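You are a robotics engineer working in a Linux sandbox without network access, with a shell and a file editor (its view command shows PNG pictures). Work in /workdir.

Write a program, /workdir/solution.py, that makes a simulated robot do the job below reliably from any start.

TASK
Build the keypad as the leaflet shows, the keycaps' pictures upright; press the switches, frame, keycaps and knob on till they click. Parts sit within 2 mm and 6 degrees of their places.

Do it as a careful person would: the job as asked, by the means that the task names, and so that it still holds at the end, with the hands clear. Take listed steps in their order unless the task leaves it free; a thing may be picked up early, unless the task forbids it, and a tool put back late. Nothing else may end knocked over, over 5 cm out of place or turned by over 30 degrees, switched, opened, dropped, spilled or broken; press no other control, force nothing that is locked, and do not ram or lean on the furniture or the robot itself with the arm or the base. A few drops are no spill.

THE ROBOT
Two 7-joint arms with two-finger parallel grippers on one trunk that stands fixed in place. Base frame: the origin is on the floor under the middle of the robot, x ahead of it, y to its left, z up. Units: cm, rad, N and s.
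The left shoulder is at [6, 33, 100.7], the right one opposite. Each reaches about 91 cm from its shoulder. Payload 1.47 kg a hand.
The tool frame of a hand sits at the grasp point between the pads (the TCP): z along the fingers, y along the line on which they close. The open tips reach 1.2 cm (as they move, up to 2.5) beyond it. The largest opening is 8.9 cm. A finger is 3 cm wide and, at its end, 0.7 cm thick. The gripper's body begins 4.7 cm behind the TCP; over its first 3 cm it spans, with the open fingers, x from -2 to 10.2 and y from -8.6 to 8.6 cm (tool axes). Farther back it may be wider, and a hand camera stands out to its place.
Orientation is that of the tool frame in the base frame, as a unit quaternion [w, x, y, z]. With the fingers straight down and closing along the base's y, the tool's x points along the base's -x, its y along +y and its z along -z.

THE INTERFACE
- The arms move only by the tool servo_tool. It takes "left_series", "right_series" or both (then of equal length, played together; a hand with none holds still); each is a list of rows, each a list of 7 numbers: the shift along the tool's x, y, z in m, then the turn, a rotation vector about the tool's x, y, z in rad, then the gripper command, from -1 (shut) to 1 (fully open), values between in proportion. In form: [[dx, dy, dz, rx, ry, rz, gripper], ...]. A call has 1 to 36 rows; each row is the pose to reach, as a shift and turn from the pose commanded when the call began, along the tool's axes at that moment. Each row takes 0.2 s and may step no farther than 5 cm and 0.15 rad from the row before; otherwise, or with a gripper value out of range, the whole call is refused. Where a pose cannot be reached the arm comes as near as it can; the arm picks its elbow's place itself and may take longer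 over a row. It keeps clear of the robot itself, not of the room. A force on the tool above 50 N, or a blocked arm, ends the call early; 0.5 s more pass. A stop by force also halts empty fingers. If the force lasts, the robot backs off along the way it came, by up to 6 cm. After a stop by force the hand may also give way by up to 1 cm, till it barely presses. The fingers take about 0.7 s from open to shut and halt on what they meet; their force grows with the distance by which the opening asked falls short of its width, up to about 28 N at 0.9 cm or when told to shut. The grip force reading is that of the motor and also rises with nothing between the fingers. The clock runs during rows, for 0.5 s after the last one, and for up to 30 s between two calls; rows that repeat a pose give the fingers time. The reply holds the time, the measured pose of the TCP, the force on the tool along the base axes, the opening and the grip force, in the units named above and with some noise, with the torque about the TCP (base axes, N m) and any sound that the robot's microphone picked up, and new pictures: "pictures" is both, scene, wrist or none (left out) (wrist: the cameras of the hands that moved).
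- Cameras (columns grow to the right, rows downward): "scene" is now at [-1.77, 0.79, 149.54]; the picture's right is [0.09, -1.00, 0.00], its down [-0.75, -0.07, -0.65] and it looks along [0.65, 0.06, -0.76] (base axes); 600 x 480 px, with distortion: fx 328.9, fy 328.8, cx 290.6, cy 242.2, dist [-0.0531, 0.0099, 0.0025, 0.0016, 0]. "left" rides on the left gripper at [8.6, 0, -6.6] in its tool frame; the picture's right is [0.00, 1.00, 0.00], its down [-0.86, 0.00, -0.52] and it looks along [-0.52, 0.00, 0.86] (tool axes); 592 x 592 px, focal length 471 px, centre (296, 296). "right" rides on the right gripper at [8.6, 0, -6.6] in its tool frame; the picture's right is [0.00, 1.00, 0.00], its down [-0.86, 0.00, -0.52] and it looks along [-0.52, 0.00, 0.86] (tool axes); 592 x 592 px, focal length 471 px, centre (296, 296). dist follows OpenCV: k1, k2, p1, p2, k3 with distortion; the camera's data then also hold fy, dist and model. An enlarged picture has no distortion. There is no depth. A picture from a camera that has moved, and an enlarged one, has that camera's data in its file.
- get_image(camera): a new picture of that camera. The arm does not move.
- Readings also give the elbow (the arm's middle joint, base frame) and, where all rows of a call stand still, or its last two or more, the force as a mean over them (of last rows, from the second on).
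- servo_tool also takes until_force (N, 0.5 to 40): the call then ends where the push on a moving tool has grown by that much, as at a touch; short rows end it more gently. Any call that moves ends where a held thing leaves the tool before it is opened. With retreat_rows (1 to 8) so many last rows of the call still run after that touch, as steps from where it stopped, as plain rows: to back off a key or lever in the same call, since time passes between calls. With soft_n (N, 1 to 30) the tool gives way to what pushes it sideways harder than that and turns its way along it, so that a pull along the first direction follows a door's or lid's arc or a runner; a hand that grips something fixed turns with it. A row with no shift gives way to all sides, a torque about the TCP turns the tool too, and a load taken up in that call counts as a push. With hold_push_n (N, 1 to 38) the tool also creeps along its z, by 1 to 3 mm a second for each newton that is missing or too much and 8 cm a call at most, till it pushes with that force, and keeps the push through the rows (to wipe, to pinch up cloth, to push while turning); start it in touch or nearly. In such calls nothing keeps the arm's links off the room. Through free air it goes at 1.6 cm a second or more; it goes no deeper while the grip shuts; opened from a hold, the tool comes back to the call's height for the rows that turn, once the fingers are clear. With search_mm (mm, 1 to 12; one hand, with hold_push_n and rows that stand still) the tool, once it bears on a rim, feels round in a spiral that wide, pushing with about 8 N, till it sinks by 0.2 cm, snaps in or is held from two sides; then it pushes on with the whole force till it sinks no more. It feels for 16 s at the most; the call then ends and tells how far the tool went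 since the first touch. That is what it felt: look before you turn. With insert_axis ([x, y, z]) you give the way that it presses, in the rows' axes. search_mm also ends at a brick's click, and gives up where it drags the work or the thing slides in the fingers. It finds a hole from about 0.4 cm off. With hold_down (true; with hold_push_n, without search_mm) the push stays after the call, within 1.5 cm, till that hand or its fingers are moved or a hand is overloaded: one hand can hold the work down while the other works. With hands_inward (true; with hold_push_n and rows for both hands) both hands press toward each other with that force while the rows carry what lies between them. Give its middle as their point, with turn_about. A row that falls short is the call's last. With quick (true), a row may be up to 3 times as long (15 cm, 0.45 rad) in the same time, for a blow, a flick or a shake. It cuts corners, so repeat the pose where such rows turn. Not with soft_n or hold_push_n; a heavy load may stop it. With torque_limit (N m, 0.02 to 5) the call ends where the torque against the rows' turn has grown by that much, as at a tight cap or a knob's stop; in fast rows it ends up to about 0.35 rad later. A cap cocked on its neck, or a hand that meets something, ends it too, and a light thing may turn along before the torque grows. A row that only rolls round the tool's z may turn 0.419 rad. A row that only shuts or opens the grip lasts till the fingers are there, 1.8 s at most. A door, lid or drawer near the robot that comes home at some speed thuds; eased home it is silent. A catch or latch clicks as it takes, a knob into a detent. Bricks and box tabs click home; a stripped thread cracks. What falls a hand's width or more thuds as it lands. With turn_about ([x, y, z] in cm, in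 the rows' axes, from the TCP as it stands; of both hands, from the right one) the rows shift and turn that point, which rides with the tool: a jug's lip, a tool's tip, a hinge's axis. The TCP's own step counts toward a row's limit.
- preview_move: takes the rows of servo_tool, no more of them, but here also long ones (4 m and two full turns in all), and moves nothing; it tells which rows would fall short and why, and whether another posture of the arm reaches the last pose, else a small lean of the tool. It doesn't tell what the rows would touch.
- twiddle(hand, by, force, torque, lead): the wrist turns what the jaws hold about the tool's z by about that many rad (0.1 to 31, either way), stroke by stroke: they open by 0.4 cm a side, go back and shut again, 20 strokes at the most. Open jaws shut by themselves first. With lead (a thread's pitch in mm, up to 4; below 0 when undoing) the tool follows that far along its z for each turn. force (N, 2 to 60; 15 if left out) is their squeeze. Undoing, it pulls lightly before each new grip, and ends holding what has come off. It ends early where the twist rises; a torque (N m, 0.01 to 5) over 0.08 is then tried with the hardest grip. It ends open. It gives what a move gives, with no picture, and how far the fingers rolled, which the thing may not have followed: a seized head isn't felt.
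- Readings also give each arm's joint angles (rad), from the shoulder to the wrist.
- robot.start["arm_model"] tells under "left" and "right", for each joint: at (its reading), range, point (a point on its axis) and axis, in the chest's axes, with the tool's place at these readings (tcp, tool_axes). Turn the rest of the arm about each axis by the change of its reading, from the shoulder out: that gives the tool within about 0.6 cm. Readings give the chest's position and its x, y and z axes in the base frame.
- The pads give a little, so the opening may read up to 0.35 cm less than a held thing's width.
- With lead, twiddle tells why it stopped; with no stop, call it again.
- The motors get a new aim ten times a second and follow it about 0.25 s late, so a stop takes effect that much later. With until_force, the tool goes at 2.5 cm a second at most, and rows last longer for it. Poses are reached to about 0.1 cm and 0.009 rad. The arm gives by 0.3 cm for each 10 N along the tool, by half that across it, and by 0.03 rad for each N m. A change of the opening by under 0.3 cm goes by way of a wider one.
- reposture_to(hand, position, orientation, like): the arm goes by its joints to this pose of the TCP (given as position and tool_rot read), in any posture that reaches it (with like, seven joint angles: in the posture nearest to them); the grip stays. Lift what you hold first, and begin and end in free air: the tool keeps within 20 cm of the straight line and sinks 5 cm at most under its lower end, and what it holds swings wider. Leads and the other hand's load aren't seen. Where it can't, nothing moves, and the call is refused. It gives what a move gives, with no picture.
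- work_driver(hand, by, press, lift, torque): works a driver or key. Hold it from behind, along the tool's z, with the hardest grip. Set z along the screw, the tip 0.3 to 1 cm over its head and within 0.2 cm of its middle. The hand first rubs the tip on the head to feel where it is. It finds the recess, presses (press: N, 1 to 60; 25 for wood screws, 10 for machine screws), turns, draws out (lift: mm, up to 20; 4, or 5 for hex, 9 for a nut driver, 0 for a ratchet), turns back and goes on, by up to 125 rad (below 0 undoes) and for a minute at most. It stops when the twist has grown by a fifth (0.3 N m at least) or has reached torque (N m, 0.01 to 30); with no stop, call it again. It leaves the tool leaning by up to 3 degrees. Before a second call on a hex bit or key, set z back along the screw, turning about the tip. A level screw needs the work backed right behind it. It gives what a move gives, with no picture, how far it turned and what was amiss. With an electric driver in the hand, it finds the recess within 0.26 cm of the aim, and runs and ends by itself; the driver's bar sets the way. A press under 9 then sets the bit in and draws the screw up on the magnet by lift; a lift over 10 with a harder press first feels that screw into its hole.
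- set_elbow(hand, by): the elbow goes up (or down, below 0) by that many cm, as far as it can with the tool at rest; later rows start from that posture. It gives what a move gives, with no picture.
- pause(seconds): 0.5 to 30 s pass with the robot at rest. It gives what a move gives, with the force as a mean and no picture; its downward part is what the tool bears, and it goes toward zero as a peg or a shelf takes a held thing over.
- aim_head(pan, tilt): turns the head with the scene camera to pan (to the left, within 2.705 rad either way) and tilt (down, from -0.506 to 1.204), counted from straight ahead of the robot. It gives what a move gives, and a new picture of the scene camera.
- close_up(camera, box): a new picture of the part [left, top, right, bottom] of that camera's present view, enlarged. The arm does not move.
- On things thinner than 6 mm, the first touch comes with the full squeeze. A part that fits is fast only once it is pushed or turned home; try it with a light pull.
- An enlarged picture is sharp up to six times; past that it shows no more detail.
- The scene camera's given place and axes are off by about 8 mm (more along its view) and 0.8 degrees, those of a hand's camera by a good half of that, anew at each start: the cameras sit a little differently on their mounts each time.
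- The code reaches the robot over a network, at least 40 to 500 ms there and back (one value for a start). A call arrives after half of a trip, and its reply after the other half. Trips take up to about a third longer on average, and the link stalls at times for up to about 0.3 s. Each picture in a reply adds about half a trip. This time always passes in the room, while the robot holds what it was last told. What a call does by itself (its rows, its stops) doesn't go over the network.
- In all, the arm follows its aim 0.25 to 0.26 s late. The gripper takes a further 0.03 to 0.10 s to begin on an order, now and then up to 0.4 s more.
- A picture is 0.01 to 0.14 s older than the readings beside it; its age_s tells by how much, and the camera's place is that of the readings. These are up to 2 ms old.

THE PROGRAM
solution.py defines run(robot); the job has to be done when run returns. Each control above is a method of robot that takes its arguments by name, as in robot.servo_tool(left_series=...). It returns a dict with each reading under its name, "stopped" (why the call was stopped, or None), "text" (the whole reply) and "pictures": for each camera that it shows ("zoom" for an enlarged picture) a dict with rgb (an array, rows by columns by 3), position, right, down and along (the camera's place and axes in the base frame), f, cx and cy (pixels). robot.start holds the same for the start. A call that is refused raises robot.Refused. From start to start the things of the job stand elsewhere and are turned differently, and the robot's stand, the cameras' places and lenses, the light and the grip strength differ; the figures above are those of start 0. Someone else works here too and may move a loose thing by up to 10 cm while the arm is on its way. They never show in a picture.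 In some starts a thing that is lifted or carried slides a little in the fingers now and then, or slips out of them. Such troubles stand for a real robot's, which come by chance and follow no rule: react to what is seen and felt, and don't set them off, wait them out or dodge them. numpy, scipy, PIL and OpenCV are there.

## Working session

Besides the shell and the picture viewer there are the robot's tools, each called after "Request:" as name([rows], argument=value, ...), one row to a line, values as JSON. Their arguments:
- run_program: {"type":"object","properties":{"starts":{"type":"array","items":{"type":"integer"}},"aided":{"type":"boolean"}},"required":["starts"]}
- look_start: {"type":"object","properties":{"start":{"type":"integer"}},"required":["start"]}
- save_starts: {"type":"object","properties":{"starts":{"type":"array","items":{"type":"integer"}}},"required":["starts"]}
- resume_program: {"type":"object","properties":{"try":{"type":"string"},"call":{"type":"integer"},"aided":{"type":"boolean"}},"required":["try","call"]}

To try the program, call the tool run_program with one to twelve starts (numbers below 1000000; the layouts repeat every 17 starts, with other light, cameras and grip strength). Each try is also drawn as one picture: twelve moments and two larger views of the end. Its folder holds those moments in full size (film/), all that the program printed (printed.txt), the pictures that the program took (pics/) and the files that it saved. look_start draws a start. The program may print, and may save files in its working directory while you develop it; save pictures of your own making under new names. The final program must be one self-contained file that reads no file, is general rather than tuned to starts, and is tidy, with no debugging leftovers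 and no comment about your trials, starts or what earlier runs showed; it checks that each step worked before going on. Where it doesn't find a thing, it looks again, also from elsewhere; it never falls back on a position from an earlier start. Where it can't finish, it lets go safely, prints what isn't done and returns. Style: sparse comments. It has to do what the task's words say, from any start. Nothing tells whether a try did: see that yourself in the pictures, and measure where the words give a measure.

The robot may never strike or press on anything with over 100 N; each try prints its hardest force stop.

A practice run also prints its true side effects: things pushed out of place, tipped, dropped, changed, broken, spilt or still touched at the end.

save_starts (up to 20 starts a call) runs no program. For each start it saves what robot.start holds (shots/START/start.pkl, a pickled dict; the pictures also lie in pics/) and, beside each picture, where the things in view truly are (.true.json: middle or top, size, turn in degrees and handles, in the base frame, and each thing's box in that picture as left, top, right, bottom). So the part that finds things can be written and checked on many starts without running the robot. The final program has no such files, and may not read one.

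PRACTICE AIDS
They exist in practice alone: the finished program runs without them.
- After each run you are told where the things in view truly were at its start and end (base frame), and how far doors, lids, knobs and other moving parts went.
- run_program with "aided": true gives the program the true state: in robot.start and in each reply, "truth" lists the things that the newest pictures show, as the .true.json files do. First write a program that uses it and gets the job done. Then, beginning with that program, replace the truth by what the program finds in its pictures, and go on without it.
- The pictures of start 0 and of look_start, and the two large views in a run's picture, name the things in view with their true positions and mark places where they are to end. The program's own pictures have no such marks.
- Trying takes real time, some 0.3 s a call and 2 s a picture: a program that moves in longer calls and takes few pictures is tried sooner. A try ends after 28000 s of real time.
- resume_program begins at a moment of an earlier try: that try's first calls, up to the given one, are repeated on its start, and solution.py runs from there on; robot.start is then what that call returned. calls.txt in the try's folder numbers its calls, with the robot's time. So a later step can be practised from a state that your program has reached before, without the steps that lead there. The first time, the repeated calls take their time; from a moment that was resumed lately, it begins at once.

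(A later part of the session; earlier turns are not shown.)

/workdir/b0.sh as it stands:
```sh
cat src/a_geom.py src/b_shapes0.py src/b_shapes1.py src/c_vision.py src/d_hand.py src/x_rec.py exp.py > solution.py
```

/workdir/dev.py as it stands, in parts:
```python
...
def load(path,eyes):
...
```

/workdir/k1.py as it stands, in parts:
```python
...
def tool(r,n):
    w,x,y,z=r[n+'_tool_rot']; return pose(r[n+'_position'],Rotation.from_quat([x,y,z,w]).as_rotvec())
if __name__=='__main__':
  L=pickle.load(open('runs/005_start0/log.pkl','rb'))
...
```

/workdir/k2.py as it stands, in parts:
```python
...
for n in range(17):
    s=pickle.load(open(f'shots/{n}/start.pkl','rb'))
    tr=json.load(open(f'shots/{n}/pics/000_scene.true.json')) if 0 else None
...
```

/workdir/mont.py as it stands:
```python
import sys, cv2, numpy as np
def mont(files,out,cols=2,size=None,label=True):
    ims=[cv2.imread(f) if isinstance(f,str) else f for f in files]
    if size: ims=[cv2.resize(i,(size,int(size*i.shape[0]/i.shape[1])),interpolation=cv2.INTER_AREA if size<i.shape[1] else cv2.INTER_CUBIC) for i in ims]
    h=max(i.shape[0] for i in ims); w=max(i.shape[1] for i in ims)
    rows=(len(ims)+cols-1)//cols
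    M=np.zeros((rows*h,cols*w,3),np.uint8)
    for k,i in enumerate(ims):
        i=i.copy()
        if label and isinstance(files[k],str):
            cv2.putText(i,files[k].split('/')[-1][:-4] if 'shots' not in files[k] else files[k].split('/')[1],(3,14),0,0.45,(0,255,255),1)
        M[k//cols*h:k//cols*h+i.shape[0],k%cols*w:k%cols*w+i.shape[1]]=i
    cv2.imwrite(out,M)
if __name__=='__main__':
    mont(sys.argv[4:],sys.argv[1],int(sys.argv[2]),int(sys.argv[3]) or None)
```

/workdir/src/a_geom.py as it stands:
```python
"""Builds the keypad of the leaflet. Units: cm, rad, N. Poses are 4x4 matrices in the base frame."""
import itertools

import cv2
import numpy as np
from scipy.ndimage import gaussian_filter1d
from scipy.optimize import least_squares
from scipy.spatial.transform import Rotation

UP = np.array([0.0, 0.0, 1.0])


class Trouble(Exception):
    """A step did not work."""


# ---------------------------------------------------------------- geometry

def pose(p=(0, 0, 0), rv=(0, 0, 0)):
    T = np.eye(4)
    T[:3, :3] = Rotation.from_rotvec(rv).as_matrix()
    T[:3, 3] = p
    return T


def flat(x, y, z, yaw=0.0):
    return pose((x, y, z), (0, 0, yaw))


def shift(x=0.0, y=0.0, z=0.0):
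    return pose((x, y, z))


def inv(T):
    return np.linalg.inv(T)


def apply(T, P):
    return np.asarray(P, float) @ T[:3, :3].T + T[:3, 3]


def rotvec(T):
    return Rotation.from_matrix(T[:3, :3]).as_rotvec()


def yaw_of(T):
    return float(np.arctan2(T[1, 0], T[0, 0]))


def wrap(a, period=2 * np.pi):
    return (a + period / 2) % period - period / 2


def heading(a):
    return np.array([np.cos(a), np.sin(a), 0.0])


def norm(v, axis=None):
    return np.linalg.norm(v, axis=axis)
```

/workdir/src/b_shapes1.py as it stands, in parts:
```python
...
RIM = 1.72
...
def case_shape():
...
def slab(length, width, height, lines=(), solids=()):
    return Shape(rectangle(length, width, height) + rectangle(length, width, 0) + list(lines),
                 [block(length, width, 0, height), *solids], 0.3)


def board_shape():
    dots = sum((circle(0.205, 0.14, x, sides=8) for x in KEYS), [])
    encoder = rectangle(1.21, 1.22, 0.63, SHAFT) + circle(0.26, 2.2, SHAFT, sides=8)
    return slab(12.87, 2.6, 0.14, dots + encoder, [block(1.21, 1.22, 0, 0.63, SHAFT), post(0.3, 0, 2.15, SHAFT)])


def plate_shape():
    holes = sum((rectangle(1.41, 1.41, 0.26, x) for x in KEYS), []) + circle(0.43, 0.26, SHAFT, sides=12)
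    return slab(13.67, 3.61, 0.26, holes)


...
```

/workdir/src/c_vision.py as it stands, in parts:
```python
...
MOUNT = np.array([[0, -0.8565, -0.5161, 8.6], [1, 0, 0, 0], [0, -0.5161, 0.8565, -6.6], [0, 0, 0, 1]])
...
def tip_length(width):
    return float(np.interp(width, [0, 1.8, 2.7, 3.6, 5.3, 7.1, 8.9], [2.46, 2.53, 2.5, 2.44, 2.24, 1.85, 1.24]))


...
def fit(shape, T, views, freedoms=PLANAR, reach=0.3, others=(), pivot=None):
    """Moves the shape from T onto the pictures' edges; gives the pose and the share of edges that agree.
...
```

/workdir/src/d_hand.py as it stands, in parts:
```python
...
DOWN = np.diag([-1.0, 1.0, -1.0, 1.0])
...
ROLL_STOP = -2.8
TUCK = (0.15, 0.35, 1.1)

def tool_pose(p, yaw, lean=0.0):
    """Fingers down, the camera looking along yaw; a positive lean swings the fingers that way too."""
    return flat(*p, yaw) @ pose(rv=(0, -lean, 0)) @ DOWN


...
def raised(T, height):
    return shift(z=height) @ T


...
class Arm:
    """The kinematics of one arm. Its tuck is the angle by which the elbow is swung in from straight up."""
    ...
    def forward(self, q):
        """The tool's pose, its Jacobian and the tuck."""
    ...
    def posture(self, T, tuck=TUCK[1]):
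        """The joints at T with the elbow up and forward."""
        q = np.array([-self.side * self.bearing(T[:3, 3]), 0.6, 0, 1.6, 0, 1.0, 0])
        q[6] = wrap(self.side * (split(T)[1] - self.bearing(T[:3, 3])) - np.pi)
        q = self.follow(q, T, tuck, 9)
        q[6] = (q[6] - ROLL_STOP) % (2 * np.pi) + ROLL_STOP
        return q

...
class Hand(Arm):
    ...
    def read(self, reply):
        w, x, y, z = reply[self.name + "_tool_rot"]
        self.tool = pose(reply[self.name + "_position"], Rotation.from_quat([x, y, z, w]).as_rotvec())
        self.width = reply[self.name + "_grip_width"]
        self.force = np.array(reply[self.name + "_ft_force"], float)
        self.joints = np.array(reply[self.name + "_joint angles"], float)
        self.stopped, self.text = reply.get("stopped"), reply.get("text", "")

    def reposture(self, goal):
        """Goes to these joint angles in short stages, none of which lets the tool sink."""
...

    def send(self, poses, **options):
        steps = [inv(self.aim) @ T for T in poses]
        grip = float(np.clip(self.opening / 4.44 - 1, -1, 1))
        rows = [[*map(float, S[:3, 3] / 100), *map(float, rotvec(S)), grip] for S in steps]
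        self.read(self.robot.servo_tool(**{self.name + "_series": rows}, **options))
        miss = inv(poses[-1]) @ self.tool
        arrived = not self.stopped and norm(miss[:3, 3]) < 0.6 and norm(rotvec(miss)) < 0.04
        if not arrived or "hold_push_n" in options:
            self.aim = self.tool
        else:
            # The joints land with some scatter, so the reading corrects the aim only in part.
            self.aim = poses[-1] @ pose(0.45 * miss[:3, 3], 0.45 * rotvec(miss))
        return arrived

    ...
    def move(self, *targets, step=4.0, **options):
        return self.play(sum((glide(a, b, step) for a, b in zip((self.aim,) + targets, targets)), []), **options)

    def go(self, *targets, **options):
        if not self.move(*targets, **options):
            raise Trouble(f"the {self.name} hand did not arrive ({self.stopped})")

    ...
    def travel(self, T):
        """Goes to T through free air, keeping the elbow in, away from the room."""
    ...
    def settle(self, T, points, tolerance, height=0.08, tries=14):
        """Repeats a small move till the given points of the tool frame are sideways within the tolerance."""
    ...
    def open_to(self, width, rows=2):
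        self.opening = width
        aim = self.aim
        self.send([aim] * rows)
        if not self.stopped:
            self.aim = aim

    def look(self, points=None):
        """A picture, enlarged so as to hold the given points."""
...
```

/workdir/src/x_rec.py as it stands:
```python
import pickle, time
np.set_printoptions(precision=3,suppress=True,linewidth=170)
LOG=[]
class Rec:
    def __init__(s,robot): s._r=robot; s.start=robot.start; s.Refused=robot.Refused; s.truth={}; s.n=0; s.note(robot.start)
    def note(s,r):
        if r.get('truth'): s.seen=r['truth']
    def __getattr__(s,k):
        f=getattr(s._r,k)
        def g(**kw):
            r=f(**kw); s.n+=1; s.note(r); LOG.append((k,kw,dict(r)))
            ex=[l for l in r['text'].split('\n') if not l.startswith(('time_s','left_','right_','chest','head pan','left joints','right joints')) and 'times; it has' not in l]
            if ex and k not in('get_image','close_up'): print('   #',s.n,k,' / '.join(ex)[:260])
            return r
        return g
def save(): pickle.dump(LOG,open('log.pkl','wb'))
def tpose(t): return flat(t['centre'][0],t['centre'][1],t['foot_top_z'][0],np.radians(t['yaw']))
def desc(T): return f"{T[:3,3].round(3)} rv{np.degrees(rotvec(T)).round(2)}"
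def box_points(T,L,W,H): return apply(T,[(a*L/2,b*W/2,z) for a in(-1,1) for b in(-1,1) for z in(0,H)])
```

Request:
run_program(starts=[0,1,9,3], aided=true)

```text
start 0: the program ran to its end; ended at 32 s after 12 calls; force stops 0; side effects: none; picture: runs/007_start0/film.png
truly, at the start (base frame, cm): keypad case middle [62.7, 7.6, 72.9], turned -57.0 degrees; damping pad middle [54.7, 27.1, 73.9], turned -83.0 degrees; circuit board middle [61.6, 27.9, 74.9], turned -83.0 degrees; brass plate middle [69.1, 28.9, 73.9], turned -83.0 degrees; key switch middle [51.1, 0.9, 72.8], turned -30.0 degrees; keycap middle [76.6, -16.0, 72.6], turned 117.0 degrees; key switch middle [60.3, -8.9, 72.8], turned -7.0 degrees; keycap middle [63.5, -14.2, 72.6], turned 42.0 degrees; key switch middle [81.7, -18.6, 72.8], turned 104.0 degrees; keycap middle [71.7, -15.4, 72.6], turned 127.0 degrees; key switch middle [63.9, -5.9, 72.8], turned -73.0 degrees; keycap middle [55.8, -15.0, 72.6], turned 18.0 degrees; key switch middle [68.1, -9.6, 72.8], turned 114.0 degrees; keycap middle [63.8, -22.0, 72.6], turned 102.0 degrees; top frame middle [77.8, 29.9, 74.2], turned -83.0 degrees; volume knob middle [80.8, -3.7, 72.9], turned -125.0 degrees
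truly, at the end (base frame, cm): keypad case middle [62.7, 7.6, 72.9], turned -57.0 degrees; damping pad middle [54.7, 27.1, 73.9], turned -83.0 degrees; circuit board middle [61.6, 27.9, 74.9], turned -83.0 degrees; brass plate middle [69.1, 28.9, 73.9], turned -83.0 degrees; key switch middle [51.1, 0.9, 72.8], turned -30.0 degrees; keycap middle [76.6, -16.0, 72.6], turned 117.0 degrees; key switch middle [60.3, -8.9, 72.8], turned -7.0 degrees; keycap middle [63.5, -14.2, 72.6], turned 42.0 degrees; key switch middle [81.7, -18.6, 72.8], turned 104.0 degrees; keycap middle [71.7, -15.4, 72.6], turned 127.0 degrees; key switch middle [63.9, -5.9, 72.8], turned -73.0 degrees; keycap middle [55.8, -15.0, 72.6], turned 18.0 degrees; key switch middle [68.1, -9.6, 72.8], turned 114.0 degrees; keycap middle [63.8, -22.0, 72.6], turned 102.0 degrees; top frame middle [77.8, 29.9, 74.2], turned -83.0 degrees; volume knob middle [80.8, -3.7, 72.9], turned -125.0 degrees
left [ 2.146  0.334 -2.045  2.145  0.322  1.173 -2.293] [ 2.103  0.367 -2.014  2.145  0.356  1.182 -2.325] [-0.008  0.006  0.06 ] rv[ 0.05 -0.1   0.23] tuck 0.3899044849029753 time_s: 4.4
right [ 2.146  0.334 -2.045  2.146  0.322  1.173 -2.293] [ 2.107  0.361 -2.019  2.145  0.353  1.182 -2.314] [-0.023 -0.019  0.04 ] rv[-0.1   0.05  0.23] tuck 0.38318922393943317 time_s: 8.9
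[ 1.176  0.806 -1.335  1.772  0.824  1.267 -0.384] tuck 0.82 [19.13, -14.74, 119.99] time_s: 13.3
[ 1.52   0.918 -1.447  1.792  0.942  1.332  2.683] tuck 0.96 [12.36, -9.89, 117.88] time_s: 20.2
[ 1.405  0.918 -1.569  1.972  0.956  1.33   2.854] tuck 0.99 [14.95, -11.01, 118.52] time_s: 22.3
[ 2.386  0.232 -2.243  2.15   0.202  1.147 -2.197] tuck 0.21 [6.06, -27.63, 129.96] time_s: 32.2

start 1: the program ran to its end; ended at 45 s after 16 calls; force stops 0; side effects: none; picture: runs/007_start1/film.png
truly, at the start (base frame, cm): keypad case middle [70.0, -6.0, 72.9], turned -90.0 degrees; damping pad middle [57.4, 18.1, 73.9], turned -88.0 degrees; circuit board middle [64.4, 18.3, 74.9], turned -88.0 degrees; brass plate middle [71.9, 18.5, 73.9], turned -88.0 degrees; key switch middle [75.6, -22.5, 72.8], turned 84.0 degrees; keycap middle [69.5, -18.6, 72.6], turned -81.0 degrees; key switch middle [52.2, -24.0, 72.8], turned -151.0 degrees; keycap middle [78.7, -7.6, 72.6], turned -5.0 degrees; key switch middle [72.0, -33.7, 72.8], turned 66.0 degrees; keycap middle [64.3, -1.2, 72.6], turned 79.0 degrees; key switch middle [52.1, -9.9, 72.8], turned -57.0 degrees; keycap middle [56.5, -8.4, 72.6], turned -51.0 degrees; key switch middle [63.3, -33.8, 72.8], turned 120.0 degrees; keycap middle [59.5, -4.6, 72.6], turned 95.0 degrees; top frame middle [80.7, 18.7, 74.2], turned -88.0 degrees; volume knob middle [81.0, 1.6, 72.9], turned 109.0 degrees
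truly, at the end (base frame, cm): keypad case middle [70.0, -6.0, 72.9], turned -90.0 degrees; damping pad middle [57.4, 18.1, 73.9], turned -88.0 degrees; circuit board middle [64.4, 18.3, 74.9], turned -88.0 degrees; brass plate middle [71.9, 18.5, 73.9], turned -88.0 degrees; key switch middle [75.6, -22.5, 72.8], turned 84.0 degrees; keycap middle [69.5, -18.6, 72.6], turned -81.0 degrees; key switch middle [52.2, -24.0, 72.8], turned -151.0 degrees; keycap middle [78.7, -7.6, 72.6], turned -5.0 degrees; key switch middle [72.0, -33.7, 72.8], turned 66.0 degrees; keycap middle [64.3, -1.2, 72.6], turned 79.0 degrees; key switch middle [52.1, -9.9, 72.8], turned -57.0 degrees; keycap middle [56.5, -8.4, 72.6], turned -51.0 degrees; key switch middle [63.3, -33.8, 72.8], turned 120.0 degrees; keycap middle [59.5, -4.6, 72.6], turned 95.0 degrees; top frame middle [80.7, 18.7, 74.2], turned -88.0 degrees; volume knob middle [81.0, 1.6, 72.9], turned 109.0 degrees
left [ 2.144  0.333 -2.043  2.145  0.322  1.173 -2.293] [ 2.107  0.367 -2.021  2.147  0.36   1.182 -2.323] [-0.027  0.047 -0.01 ] rv[ 0.26 -0.   -0.03] tuck 0.3892314427787637 time_s: 7.8
right [ 2.145  0.333 -2.044  2.145  0.322  1.173 -2.293] [ 2.114  0.354 -2.023  2.145  0.349  1.18  -2.318] [-0.039 -0.031  0.06 ] rv[-0.16  0.2  -0.13] tuck 0.3747278544778382 time_s: 18.8
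[ 1.183  0.806 -1.342  1.78   0.824  1.264 -0.384] tuck 0.82 [19.25, -14.41, 120.02] time_s: 23.8
[ 1.52   0.915 -1.449  1.794  0.944  1.335  2.683] tuck 0.96 [12.22, -9.66, 118.22] time_s: 31.3
[ 1.401  0.92  -1.566  1.972  0.963  1.33   2.847] tuck 0.99 [15.02, -10.7, 118.42] time_s: 33.7
[ 2.393  0.232 -2.246  2.152  0.195  1.145 -2.183] tuck 0.21 [6.25, -27.81, 129.86] time_s: 44.5

start 9: the program crashed; ended at 13 s after 7 calls; force stops 0; side effects: none; picture: runs/007_start9/film.png
truly, at the start (base frame, cm): keypad case middle [70.0, 4.0, 72.9], turned -90.0 degrees; damping pad middle [55.3, 23.8, 73.9], turned -76.0 degrees; circuit board middle [62.1, 25.5, 74.9], turned -76.0 degrees; brass plate middle [69.3, 27.4, 73.9], turned -76.0 degrees; key switch middle [61.5, -15.5, 72.8], turned -71.0 degrees; keycap middle [50.3, 7.9, 72.6], turned 60.0 degrees; key switch middle [77.3, -11.5, 72.8], turned -154.0 degrees; keycap middle [58.4, 8.8, 72.6], turned -74.0 degrees; key switch middle [60.2, -2.7, 72.8], turned -21.0 degrees; keycap middle [62.0, -31.1, 72.6], turned -26.0 degrees; key switch middle [60.5, -10.0, 72.8], turned -107.0 degrees; keycap middle [68.0, -35.4, 72.6], turned 171.0 degrees; key switch middle [68.2, -21.6, 72.8], turned -103.0 degrees; keycap middle [57.6, -25.4, 72.6], turned -159.0 degrees; top frame middle [77.9, 29.6, 74.2], turned -76.0 degrees; volume knob middle [83.3, -24.5, 72.9], turned 174.0 degrees
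truly, at the end (base frame, cm): keypad case middle [70.0, 4.0, 72.9], turned -90.0 degrees; damping pad middle [55.3, 23.8, 73.9], turned -76.0 degrees; circuit board middle [62.1, 25.5, 74.9], turned -76.0 degrees; brass plate middle [69.3, 27.4, 73.9], turned -76.0 degrees; key switch middle [61.5, -15.5, 72.8], turned -71.0 degrees; keycap middle [50.3, 7.9, 72.6], turned 60.0 degrees; key switch middle [77.3, -11.5, 72.8], turned -154.0 degrees; keycap middle [58.4, 8.8, 72.6], turned -74.0 degrees; key switch middle [60.2, -2.7, 72.8], turned -21.0 degrees; keycap middle [62.0, -31.1, 72.6], turned -26.0 degrees; key switch middle [60.5, -10.0, 72.8], turned -107.0 degrees; keycap middle [68.0, -35.4, 72.6], turned 171.0 degrees; key switch middle [68.2, -21.6, 72.8], turned -103.0 degrees; keycap middle [57.6, -25.4, 72.6], turned -159.0 degrees; top frame middle [77.9, 29.6, 74.2], turned -76.0 degrees; volume knob middle [83.3, -24.5, 72.9], turned 174.0 degrees
left [ 2.146  0.333 -2.045  2.146  0.322  1.173 -2.293] [ 2.11   0.361 -2.023  2.147  0.354  1.182 -2.316] [-0.033  0.039  0.03 ] rv[ 0.1   0.05 -0.13] tuck 0.38249131064366393 time_s: 6.4
   # 7 reposture_to the right forearm leant on something, up to 35 N / stops so far: 1 / stopped (right hand): the arm was blocked (forearm on something outside); the commanded pose is now the measured one
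Traceback (most recent call last):
  File "solution.py", line 604, in run
    try: main(robot)
         ~~~~^^^^^^^
  File "solution.py", line 610, in main
    h.reposture(q); print(h.name,q,h.joints,desc(inv(T)@h.tool),'tuck',h.forward(h.joints)[2],h.text.split('\n')[0])
    ~~~~~~~~~~~^^^
  File "solution.py", line 494, in reposture
    raise Trouble(f"the {self.name} arm is blocked ({self.stopped})")
<run_path>.Trouble: the right arm is blocked (stopped (right hand): the arm was blocked (forearm on something outside); the commanded pose is now the measured one)

start 3: the program ran to its end; ended at 40 s after 16 calls; force stops 0; side effects: none; picture: runs/007_start3/film.png
truly, at the start (base frame, cm): keypad case middle [55.9, -43.1, 72.9], turned -135.0 degrees; damping pad middle [58.9, -18.3, 73.9], turned -127.0 degrees; circuit board middle [64.5, -22.4, 74.9], turned -127.0 degrees; brass plate middle [70.5, -26.9, 73.9], turned -127.0 degrees; key switch middle [37.3, -48.1, 72.8], turned 138.0 degrees; keycap middle [35.5, -64.9, 72.6], turned -123.0 degrees; key switch middle [50.0, -34.2, 72.8], turned 85.0 degrees; key switch middle [50.5, -24.0, 72.8], turned -166.0 degrees; keycap middle [37.7, -55.1, 72.6], turned 14.0 degrees; key switch middle [40.4, -50.2, 72.8], turned -107.0 degrees; key switch middle [44.0, -60.6, 72.8], turned -15.0 degrees; keycap middle [62.5, -50.4, 72.6], turned 90.0 degrees; top frame middle [77.6, -32.2, 74.2], turned -127.0 degrees; volume knob middle [44.8, -43.3, 72.9], turned -138.0 degrees; parts rest middle [68.5, -25.4, 72.9], turned -127.0 degrees; leaflet middle [70.3, -67.3, 85.3], turned -130.0 degrees
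truly, at the end (base frame, cm): keypad case middle [55.9, -43.1, 72.9], turned -135.0 degrees; damping pad middle [58.9, -18.3, 73.9], turned -127.0 degrees; circuit board middle [64.5, -22.4, 74.9], turned -127.0 degrees; brass plate middle [70.5, -26.9, 73.9], turned -127.0 degrees; key switch middle [37.3, -48.1, 72.8], turned 138.0 degrees; keycap middle [35.5, -64.9, 72.6], turned -123.0 degrees; key switch middle [50.0, -34.2, 72.8], turned 85.0 degrees; keycap middle [25.0, -57.5, 72.6], turned 143.0 degrees; key switch middle [50.5, -24.0, 72.8], turned -166.0 degrees; keycap middle [37.7, -55.1, 72.6], turned 14.0 degrees; key switch middle [40.4, -50.2, 72.8], turned -107.0 degrees; keycap middle [29.4, -51.1, 72.6], turned 165.0 degrees; key switch middle [44.0, -60.6, 72.8], turned -15.0 degrees; keycap middle [62.5, -50.4, 72.6], turned 90.0 degrees; top frame middle [77.6, -32.2, 74.2], turned -127.0 degrees; volume knob middle [44.8, -43.3, 72.9], turned -138.0 degrees
left [ 2.147  0.334 -2.046  2.146  0.322  1.173 -2.293] [ 2.108  0.363 -2.019  2.145  0.354  1.182 -2.321] [-0.013  0.048  0.02 ] rv[0.1  0.05 0.13] tuck 0.38480676536158154 time_s: 5.7
right [ 2.148  0.334 -2.048  2.147  0.322  1.173 -2.293] [ 2.122  0.349 -2.026  2.143  0.333  1.178 -2.304] [-0.058 -0.008  0.   ] rv[ 0.16 -0.2  -0.13] tuck 0.36888913912385807 time_s: 15.9
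[ 1.171  0.777 -1.314  1.785  0.806  1.241 -0.368] tuck 0.78 [19.1, -15.33, 120.85] time_s: 20.6
[ 1.518  0.899 -1.433  1.796  0.923  1.318  2.695] tuck 0.94 [12.33, -9.77, 118.21] time_s: 27.5
[ 1.405  0.911 -1.566  1.97   0.949  1.326  2.855] tuck 0.98 [14.87, -11.14, 118.9] time_s: 29.5
[ 2.384  0.237 -2.238  2.154  0.202  1.143 -2.192] tuck 0.22 [6.23, -27.66, 129.9] time_s: 39.6
```

```bash
cd /workdir && cat > k3.py <<'E'
from dev import *
exec(open('src/d_hand.py').read())
np.set_printoptions(precision=2,suppress=True,linewidth=170)
s=pickle.load(open('shots/9/start.pkl','rb')); a=Arm(s,'right')
def pts(q):
    M=np.eye(4);P=[];A=[]
    for p,ax,d in zip(a.points,a.axes,q-a.zero):
        P.append(apply(M,p));A.append(M[:3,:3]@ax); M=M@shift(*p)@pose(rv=ax*d)@shift(*-p)
    return np.array(P),np.array(A)
for k,kw,r in pickle.load(open('runs/007_start9/log.pkl','rb')):
    if kw['hand']=='right':
        q=np.array(r['right_joint angles']); P,A=pts(q)
        print(np.array(kw['like']),q,r['right_position'],'elbow',P[3],A[3],'wrist',P[5],r['time_s'])
q=np.array([0.689, -0.312, -0.258, 2.082, -0.082, 1.368, -2.632]);P,A=pts(q);print(P[3],A[3],P[5])
q=np.array([2.386,0.232,-2.243,2.15,0.202,1.147,-2.197]);P,A=pts(q);print(P[3],A[3],P[5])
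E
python3 k3.py; ls runs/007_start9/film
```

```text
[-0.62 -0.88  0.5   2.36  0.78  1.5   1.77] [-0.58 -0.87  0.49  2.37  0.77  1.49  1.78] [36.87, -19.41, 108.87] elbow [ -8.88 -20.19 123.08] [ 0.24  0.9  -0.36] wrist [ 24.89 -25.95 130.78] 8.4
[-0.06 -0.64 -0.01  2.32  0.69  1.44  0.96] [-0.06 -0.64 -0.01  2.32  0.69  1.44  0.96] [37.36, -20.26, 112.18] elbow [ -7.24 -32.19 127.36] [0.07 1.   0.  ] wrist [ 27.56 -34.54 131.35] 10.3
[ 0.49 -0.39 -0.52  2.27  0.6   1.37  0.15] [ 0.09 -0.53 -0.16  2.29  0.67  1.43  0.62] [38.7, -20.86, 110.62] elbow [ -4.34 -34.8  128.56] [0.05 1.   0.08] wrist [ 30.72 -36.59 129.48] 12.6
[  3.64 -36.68 130.15] [-0.43  0.9   0.08] [ 35.37 -21.67 130.62]
[  6.23 -27.57 129.97] [-0.13  0.98 -0.18] [ 40.45 -24.44 122.75]
00_0s.png
01_0s.png
02_5s.png
03_5s.png
04_5s.png
05_5s.png
06_10s.png
07_10s.png
08_10s.png
09_10s.png
10_13s.png
11_13s.png
```

View /workdir/runs/007_start9/film.png

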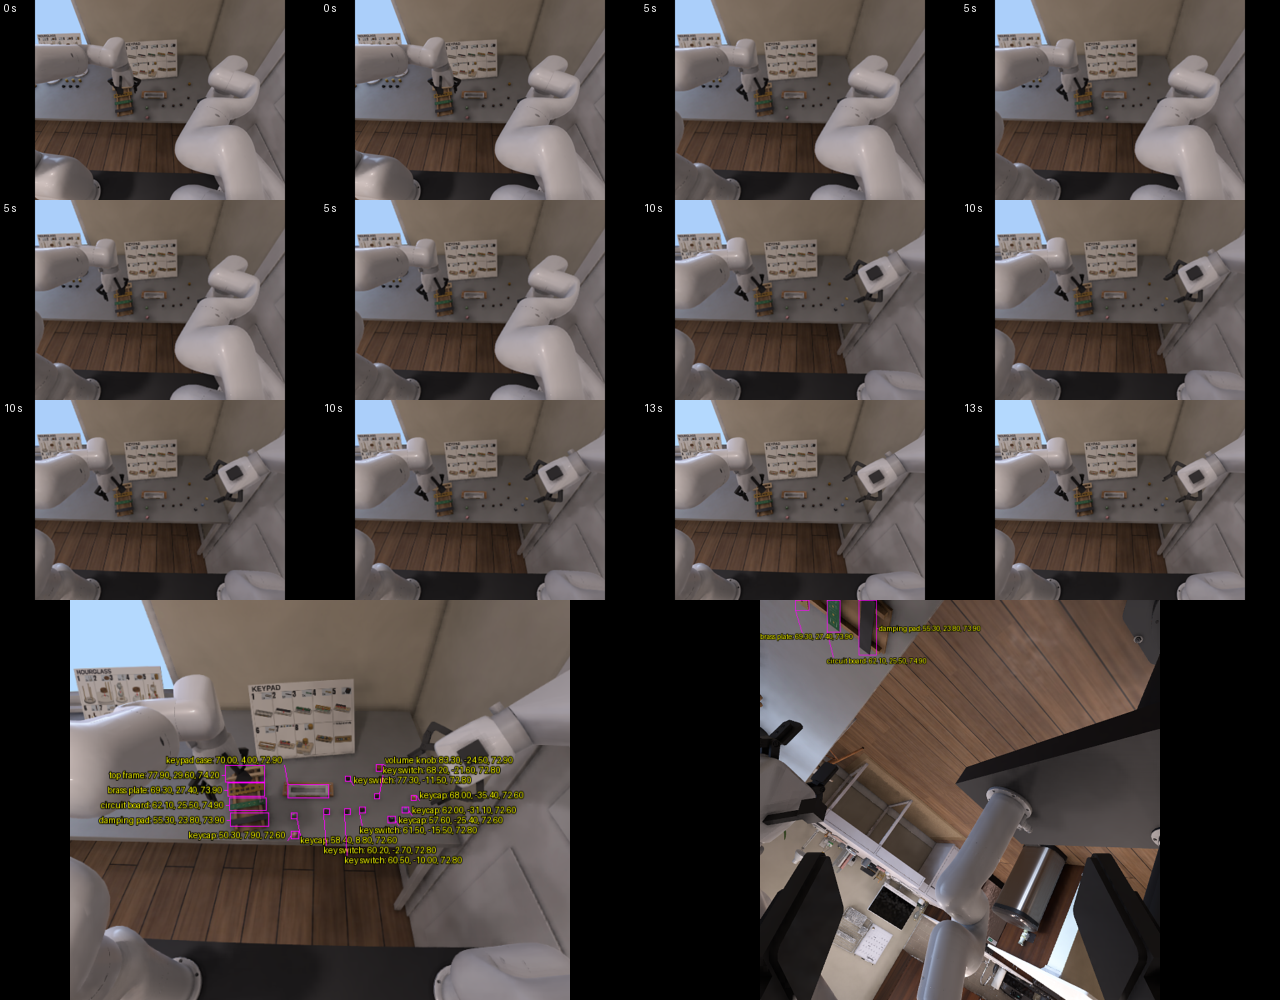

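```bash
cd /workdir && python3 - <<'E'
import json,glob,collections
c=collections.Counter()
for f in glob.glob('shots/*/pics/*.true.json'):
    d=json.load(open(f)); d=d if isinstance(d,list) else d.get('things',d)
    for t in d: c[t['name']]+=1
print(c)
import numpy as np
for n in range(17):
    S={}
    for f in glob.glob(f'shots/{n}/pics/*.true.json'):
        d=json.load(open(f)); d=d if isinstance(d,list) else d.get('things',d)
        for t in d: S[(t['name'],tuple(t['centre']))]=t
    sm=[k[1] for k in S if k[0] in('key switch','keycap','volume knob')]
    other=[(k[0],k[1][:2],t['yaw']) for k,t in S.items() if k[0] not in('key switch','keycap','volume knob','damping pad','circuit board','brass plate','top frame')]
    m=sorted(sm,key=lambda p:p[1])[:2]
    print(n,len(sm),[p[:2] for p in m],other)
E
python3 -c "
from PIL import Image
a=Image.open('/workdir/shots/0/pics/000_scene.png').crop((330,100,600,480)).resize((810,1140),3)
b=Image.open('/workdir/shots/6/pics/000_scene.png').crop((330,100,600,480)).resize((810,1140),3)
c=Image.new('RGB',(1620,1140));c.paste(a,(0,0));c.paste(b,(810,0));c.save('/workdir/v/a.png')"
```

```text
Counter({'key switch': 255, 'keycap': 246, 'keypad case': 51, 'damping pad': 51, 'circuit board': 51, 'brass plate': 51, 'top frame': 51, 'volume knob': 51, 'leaflet': 6, 'parts rest': 3})
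0 11 [(63.8, -22.0), (81.7, -18.6)] [('keypad case', (62.7, 7.6), -57.0)]
1 11 [(63.3, -33.8), (72.0, -33.7)] [('keypad case', (70.0, -6.0), -90.0)]
2 11 [(73.7, -23.8), (52.5, -15.1)] [('keypad case', (57.4, 12.5), 177.0)]
3 9 [(35.5, -64.9), (44.0, -60.6)] [('keypad case', (55.9, -43.1), -135.0), ('parts rest', (68.5, -25.4), -127.0), ('leaflet', (70.3, -67.3), -130.0)]
4 11 [(54.9, -38.4), (74.1, -36.3)] [('keypad case', (70.0, -6.0), -90.0)]
5 11 [(65.1, -23.7), (82.4, -21.5)] [('keypad case', (70.0, 4.0), -90.0)]
6 11 [(73.7, -29.9), (73.4, -23.3)] [('keypad case', (66.9, 2.1), -114.0)]
7 11 [(62.4, -31.7), (54.8, -27.1)] [('keypad case', (63.3, 1.7), -172.0)]
8 11 [(64.7, -30.8), (74.8, -22.4)] [('keypad case', (58.8, 7.8), 87.0)]
9 11 [(68.0, -35.4), (62.0, -31.1)] [('keypad case', (70.0, 4.0), -90.0)]
10 11 [(55.8, -35.8), (72.0, -31.4)] [('keypad case', (70.0, -6.0), -90.0)]
11 11 [(75.0, -29.5), (57.7, -25.0)] [('keypad case', (64.9, 0.9), 88.0)]
12 11 [(69.4, -32.9), (72.7, -27.3)] [('keypad case', (70.0, -1.0), -90.0)]
13 11 [(45.6, -67.3), (59.9, -66.1)] [('keypad case', (55.9, -43.1), -135.0)]
14 11 [(77.5, -28.4), (57.6, -22.5)] [('keypad case', (57.2, 8.1), 30.0)]
15 11 [(62.6, -19.5), (74.2, -16.1)] [('keypad case', (70.0, 4.0), -90.0)]
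16 10 [(51.4, -60.8), (37.1, -60.7)] [('keypad case', (55.9, -43.1), -135.0), ('leaflet', (80.5, -56.9), -137.0)]
```

View /workdir/v/a.png

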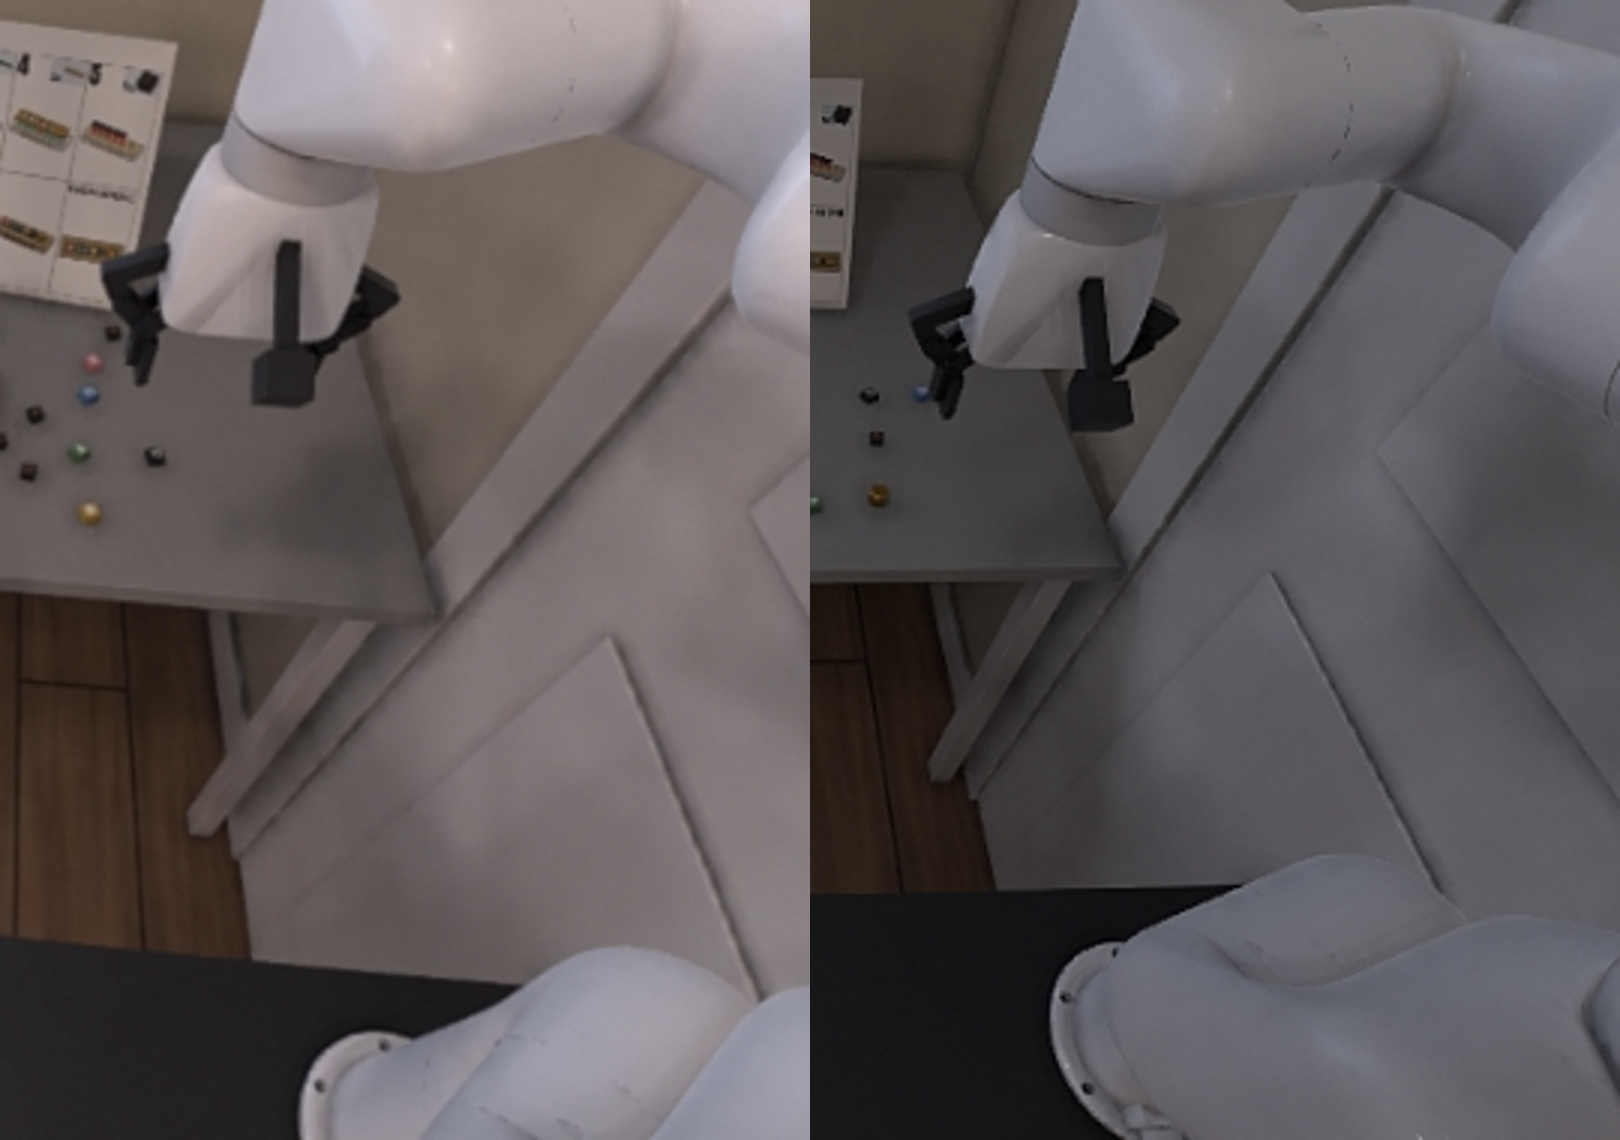

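```bash
cd /workdir
python3 - <<'E'
s=open('src/d_hand.py').read()
s=s.replace("TUCK = (0.15, 0.35, 1.1)","TUCK = (0.4, 0.5, 1.4)")
s=s.replace('''    def send(self''','''    def unfold(self, T, tuck):
        """Goes from any posture to T with the elbow forward; an elbow behind the shoulder comes over the inner side."""
        goal = self.posture(T, tuck)
        if self.joints[1] < 0 and self.side < 0:
            turn = min(self.joints[0], goal[0])
            self.reposture(np.array([turn, 0, 0.6 - turn, 2.0, 0, 1.3, (self.joints[6] + goal[6]) / 2]))
        self.reposture(goal)

    def send(self''',1)
open('src/d_hand.py','w').write(s)
E
cat > k3.py <<'E'
from dev import *
exec(open('src/d_hand.py').read())
np.set_printoptions(precision=1,suppress=True,linewidth=170)
def pts(a,q):
    M=np.eye(4);P=[];A=[]
    for p,ax,d in zip(a.points,a.axes,q-a.zero):
        P.append(apply(M,p));A.append(M[:3,:3]@ax); M=M@shift(*p)@pose(rv=ax*d)@shift(*-p)
    return np.array(P),np.array(A)
def extent(a,q):
    P,A=pts(a,q); return min((P[3]-6*A[3])[1],((P[3]+P[5])/2-6*A[3])[1])-5, (P[5]-5*A[5])[1]-4.5
class Fake:
    def __init__(s,st): s.start=st; s.path={'left':[],'right':[]}
    def reposture_to(s,hand,position,orientation,like):
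        s.path[hand].append(np.array(like)); r=dict(s.start); r[hand+'_position']=position; r[hand+'_tool_rot']=orientation; r[hand+'_joint angles']=like; return r
if __name__=='__main__':
  for n in range(17):
    s=pickle.load(open(f'shots/{n}/start.pkl','rb')); f=Fake(s); out=[]
    for name,T,tk in (('left',tool_pose((48,38,100),0.9),0.1),('right',tool_pose((50,-18,100),-0.9),0.5)):
        h=Hand(f,name); q0=h.joints; h.unfold(T,tk); Q=[q0]+f.path[name]
        Q=[a+(b-a)*u for a,b in zip(Q,Q[1:]) for u in np.linspace(0,1,5)]
        P=np.array([h.forward(q)[0][:3,3] for q in Q]); E=np.array([extent(h,q) for q in Q])
        out+=[len(f.path[name]),P.min(0),P.max(0)]+([E[0],E.min(0)] if name=='right' else [])
    print(n,*out)
  print(extent(h,np.array([0.689, -0.312, -0.258, 2.082, -0.082, 1.368, -2.632])),extent(h,np.array([0.09,-0.53,-0.16,2.29,0.67,1.43,0.62])))
E
python3 k3.py
```

```text
0 3 [40.8 21.9 99.6] [ 48.   38.  106.9] 4 [ 41.7 -18.   96.5] [ 50.   -8.6 106.7] [-46.2 -29.4] [-46.2 -29.4]
1 2 [44.8 11.4 98.5] [48.8 38.  99.6] 6 [ 47.5 -27.3  97.8] [ 59.9 -18.  100. ] [-55.1 -40.1] [-55.1 -40.1]
2 3 [41.4 20.7 99.6] [ 48.   38.  104.7] 4 [ 41.7 -18.   96.5] [ 50.   -8.6 103.9] [-46.2 -30.2] [-46.2 -30.2]
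3 3 [45.7 -7.8 97.4] [ 53.   38.  100.5] 8 [ 40.4 -49.8  96.5] [ 50.   -8.6 106.7] [-44.9 -53.7] [-44.9 -53.7]
4 3 [44.2 13.7 98.1] [48.4 38.  99.7] 3 [ 41.7 -28.7  96.4] [ 50.   -8.6 102. ] [-52.3 -40.6] [-52.3 -40.6]
5 4 [47.9 23.5 96.9] [ 48.3  38.  104.9] 5 [ 50.  -20.4  95.4] [ 55.4 -18.  100. ] [-44.4 -30.5] [-44.4 -30.5]
6 3 [43.4 16.1 99.6] [ 48.1  38.  106.6] 5 [ 39.9 -23.5  96.5] [ 50.   -8.6 106.9] [-46.  -34.8] [-46.  -34.8]
7 3 [44.3 13.5 99.6] [ 48.4  38.  100.7] 5 [ 41.6 -20.1  96.5] [ 50.   -8.6 106.7] [-45.4 -32. ] [-45.4 -32. ]
8 3 [43.9 14.6 99.6] [ 48.3  38.  105.2] 5 [ 40.1 -23.2  96.5] [ 50.   -8.6 104.3] [-46.1 -34.6] [-46.1 -34.6]
9 2 [48.  18.2 96.1] [52.2 38.  99.6] 8 [ 38.1 -25.2  94.8] [ 50.   -8.6 100. ] [-22.9 -29.9] [-41.8 -29.9]
10 5 [48.  22.2 98.5] [ 55.6  38.  114. ] 4 [ 41.7 -18.   96.6] [ 50.   -8.6 106. ] [-45.3 -26.3] [-45.3 -27.4]
11 3 [42.2 19.  99.6] [ 48.   38.  105.8] 3 [ 41.7 -18.   96.5] [ 50.   -8.6 104.2] [-50.  -28.3] [-50.  -28.3]
12 3 [42.4 18.6 99.6] [ 48.   38.  102.2] 4 [ 33.5 -20.3  96.5] [ 50.   -8.6 100. ] [-50.  -32.8] [-50.  -32.8]
13 2 [46.  -5.4 99.6] [ 52.4  38.  102.3] 8 [ 36.  -50.7  95.4] [ 50.   -8.6 100. ] [-45.2 -54.1] [-45.2 -54.1]
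14 4 [46.2 26.1 99.6] [ 48.   38.  107.4] 5 [ 41.7 -18.8  96.5] [ 50.3  -8.6 100. ] [-42.2 -30.4] [-42.2 -30.4]
15 4 [40.2 22.9 99.6] [ 48.   38.  107.6] 4 [ 41.7 -18.   96.5] [ 50.   -8.6 103.3] [-43.  -24.3] [-43.  -27.4]
16 2 [46.1 -2.8 99.6] [ 51.8  38.  101.5] 8 [ 41.7 -46.7  96.2] [ 50.   -8.6 101. ] [-44.3 -51.4] [-44.3 -51.4]
(np.float64(-47.098112943753115), np.float64(-30.662304721090543)) (np.float64(-46.63594080273725), np.float64(-44.678557957794816))
```

```bash
cd /workdir && cat > exp.py <<'E'
def run(robot):
    robot=Rec(robot)
    try: main(robot)
    finally: save()
def main(robot):
    L=Hand(robot,'left'); R=Hand(robot,'right')
    L.mount=MOUNT@pose([-0.161,-0.241,0.358],[-0.0078,-0.0026,0.0027]); R.mount=MOUNT@pose([-0.118,0.291,0.211],[0.009,0.001,0])
    TR=robot.start['truth']
    def find(n,i=0): return tpose([t for t in TR if t['name']==n][i])
    def show(*n): print('   truth',[(t['name'],t['centre'],t['yaw'],t['tilt'],t['foot_top_z']) for t in robot.seen if t['name'] in n])
    L.unfold(tool_pose((48,38,100),0.9),0.1); R.unfold(tool_pose((46,-22,104),-0.9),0.5)
    CASE=case_shape(); Tc=find('keypad case'); placed=[]
    for name,sh,dims,seat,below in (('damping pad',slab(12.76,2.54,0.2),(12.76,2.54,0.2),0.51,0.03),('circuit board',board_shape(),(12.87,2.6,0.14),0.71,0.03),('brass plate',plate_shape(),(13.67,3.61,0.26),1.45,0.0)):
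        T=find(name); w=dims[1]
        G=tool_pose((0,0,tip_length(w)-below),np.pi)
        L.opening=w+1.4
        L.go(raised(L.aim,max(0,84-L.aim[2,3]))); L.travel(raised(T@G,7)); L.go(raised(T@G,4))
        v=L.look(box_points(T,*dims)); T,a=fit(sh,T,[v]); print(name,desc(T),a)
        L.go(T@G,step=1.5); ok=L.settle(T@G,[(0,0,2.5)],0.1,0.03); print(ok,robot.n,desc(inv(T@G)@L.tool))
        H=inv(L.tool)@T
        L.open_to(0); print('width',L.width); L.go(raised(L.aim,4),step=1.5)
        G2=raised(Tc@inv(H),6.0); L.travel(G2)
        v=L.look(); Th,a=fit(sh,L.tool@H,[v],(0,1,5,2,4),0.2); print('in hand',desc(inv(L.tool@H)@Th),a, 'y,yaw',desc(inv(L.tool)@Th@DOWN)); H=inv(L.tool)@Th
        Tc,a=fit(CASE,Tc,[v],others=[(sh,Th)]+[(s,Tc@shift(z=z)) for s,z in placed]); print('case',desc(Tc),a)
        G2=Tc@shift(z=RIM+below+0.08)@inv(H)
        L.go(raised(G2,0.5),step=1.5); L.go(G2); n=robot.n
        ok=L.settle(G2,apply(H,[(-6.4,0,0),(6.4,0,0)]),0.03,0.05); print('settle',ok,robot.n-n,desc(inv(Tc)@L.tool@H),L.force)
        v=L.look(); show(name,'keypad case')
        L.open_to(w+0.8); L.go(raised(L.aim,4),step=1.5); v=L.look(); show(name,'keypad case')
        T,a=fit(sh,Tc@shift(z=seat),[v],(0,1,5,2,4),0.2,others=[(CASE,Tc)]); print('seated',desc(inv(Tc)@T),a)
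        placed.append((sh,seat))
        L.open_to(0)
        for x in(-4,2):
            P=Tc@tool_pose((x,0,2.46+seat+dims[2]),np.pi); L.go(raised(P,2),raised(P,0.5)); L.move(raised(P,-0.3),step=0.15,until_force=3); print('touch',x,L.tool[2,3]-P[2,3],L.force); L.go(raised(P,2.5))
        print('calls',robot.n)
    L.opening=6; L.go(raised(L.aim,5)); L.look(); show('keypad case','damping pad','circuit board','brass plate')
E
sh b0.sh
```

```text
(no output)
```

Request:
run_program(starts=[0], aided=true)

```text
start 0: the program crashed; ended at 26 s after 18 calls; force stops 0; side effects: none; picture: runs/008_start0/film.png
truly, at the start (base frame, cm): keypad case middle [62.7, 7.6, 72.9], turned -57.0 degrees; damping pad middle [54.7, 27.1, 73.9], turned -83.0 degrees; circuit board middle [61.6, 27.9, 74.9], turned -83.0 degrees; brass plate middle [69.1, 28.9, 73.9], turned -83.0 degrees; key switch middle [51.1, 0.9, 72.8], turned -30.0 degrees; keycap middle [76.6, -16.0, 72.6], turned 117.0 degrees; key switch middle [60.3, -8.9, 72.8], turned -7.0 degrees; keycap middle [63.5, -14.2, 72.6], turned 42.0 degrees; key switch middle [81.7, -18.6, 72.8], turned 104.0 degrees; keycap middle [71.7, -15.4, 72.6], turned 127.0 degrees; key switch middle [63.9, -5.9, 72.8], turned -73.0 degrees; keycap middle [55.8, -15.0, 72.6], turned 18.0 degrees; key switch middle [68.1, -9.6, 72.8], turned 114.0 degrees; keycap middle [63.8, -22.0, 72.6], turned 102.0 degrees; top frame middle [77.8, 29.9, 74.2], turned -83.0 degrees; volume knob middle [80.8, -3.7, 72.9], turned -125.0 degrees
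truly, at the end (base frame, cm): keypad case middle [62.7, 7.6, 72.9], turned -57.0 degrees; damping pad middle [54.8, 27.1, 73.9], turned -83.0 degrees; circuit board middle [61.7, 28.0, 74.9], turned -83.0 degrees; brass plate middle [69.1, 28.9, 73.9], turned -83.0 degrees; key switch middle [51.1, 0.9, 72.8], turned -30.0 degrees; keycap middle [76.6, -16.0, 72.6], turned 117.0 degrees; key switch middle [60.3, -8.9, 72.8], turned -7.0 degrees; keycap middle [63.5, -14.2, 72.6], turned 42.0 degrees; key switch middle [81.7, -18.6, 72.8], turned 104.0 degrees; keycap middle [71.7, -15.4, 72.6], turned 127.0 degrees; key switch middle [63.9, -5.9, 72.8], turned -73.0 degrees; keycap middle [55.8, -15.0, 72.6], turned 18.0 degrees; key switch middle [68.1, -9.6, 72.8], turned 114.0 degrees; keycap middle [63.8, -22.0, 72.6], turned 102.0 degrees; top frame middle [77.9, 29.9, 74.2], turned -83.0 degrees; volume knob middle [80.8, -3.7, 72.9], turned -125.0 degrees
damping pad [54.653 27.093 73.8  ] rv[  0.     0.   -83.12] 0.9982544899814658
True 16 [0.03  0.027 0.025] rv[ 0.01 -0.16 -0.01]
width 0.03
   # 18 servo_tool stopped in row 3 (left hand): the held thing left the tool; the commanded pose is now the measured one
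Traceback (most recent call last):
  File "solution.py", line 612, in run
    try: main(robot)
         ~~~~^^^^^^^
  File "solution.py", line 630, in main
    L.open_to(0); print('width',L.width); L.go(raised(L.aim,4),step=1.5)
                                          ~~~~^^^^^^^^^^^^^^^^^^^^^^^^^^
  File "solution.py", line 535, in go
    raise Trouble(f"the {self.name} hand did not arrive ({self.stopped})")
<run_path>.Trouble: the left hand did not arrive (stopped in row 3 (left hand): the held thing left the tool; the commanded pose is now the measured one)
```

```bash
cd /workdir && ls runs/008_start0/pics runs/008_start0/film; python3 - <<'E'
import pickle
L=pickle.load(open('/workdir/runs/008_start0/log.pkl','rb'))
for k,kw,r in L[-7:]:
    print(k,r['left_position'],r['left_ft_force'],r['left_grip_width'],r['left_grip_force'],r['time_s'])
E
python3 mont.py v/a.png 2 800 runs/008_start0/pics/*zoom*.png runs/008_start0/film/11*.png
```

```text
runs/008_start0/film:
00_0s.png
01_0s.png
02_6s.png
03_6s.png
04_12s.png
05_12s.png
06_19s.png
07_19s.png
08_25s.png
09_25s.png
10_26s.png
11_26s.png

runs/008_start0/pics:
000_left.json
000_left.png
000_right.json
000_right.png
000_scene.json
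000_scene.png
017_zoom.json
017_zoom.png
servo_tool [54.39, 27.23, 83.26] [0.4, 0.3, -0.5] 3.95 0.1 19.0
servo_tool [54.63, 27.16, 80.32] [0.3, -0.6, 0.4] 3.95 0.1 20.2Traceback (most recent call last):
  File "<stdin>", line 4, in <module>
KeyError: 'left_position'
```

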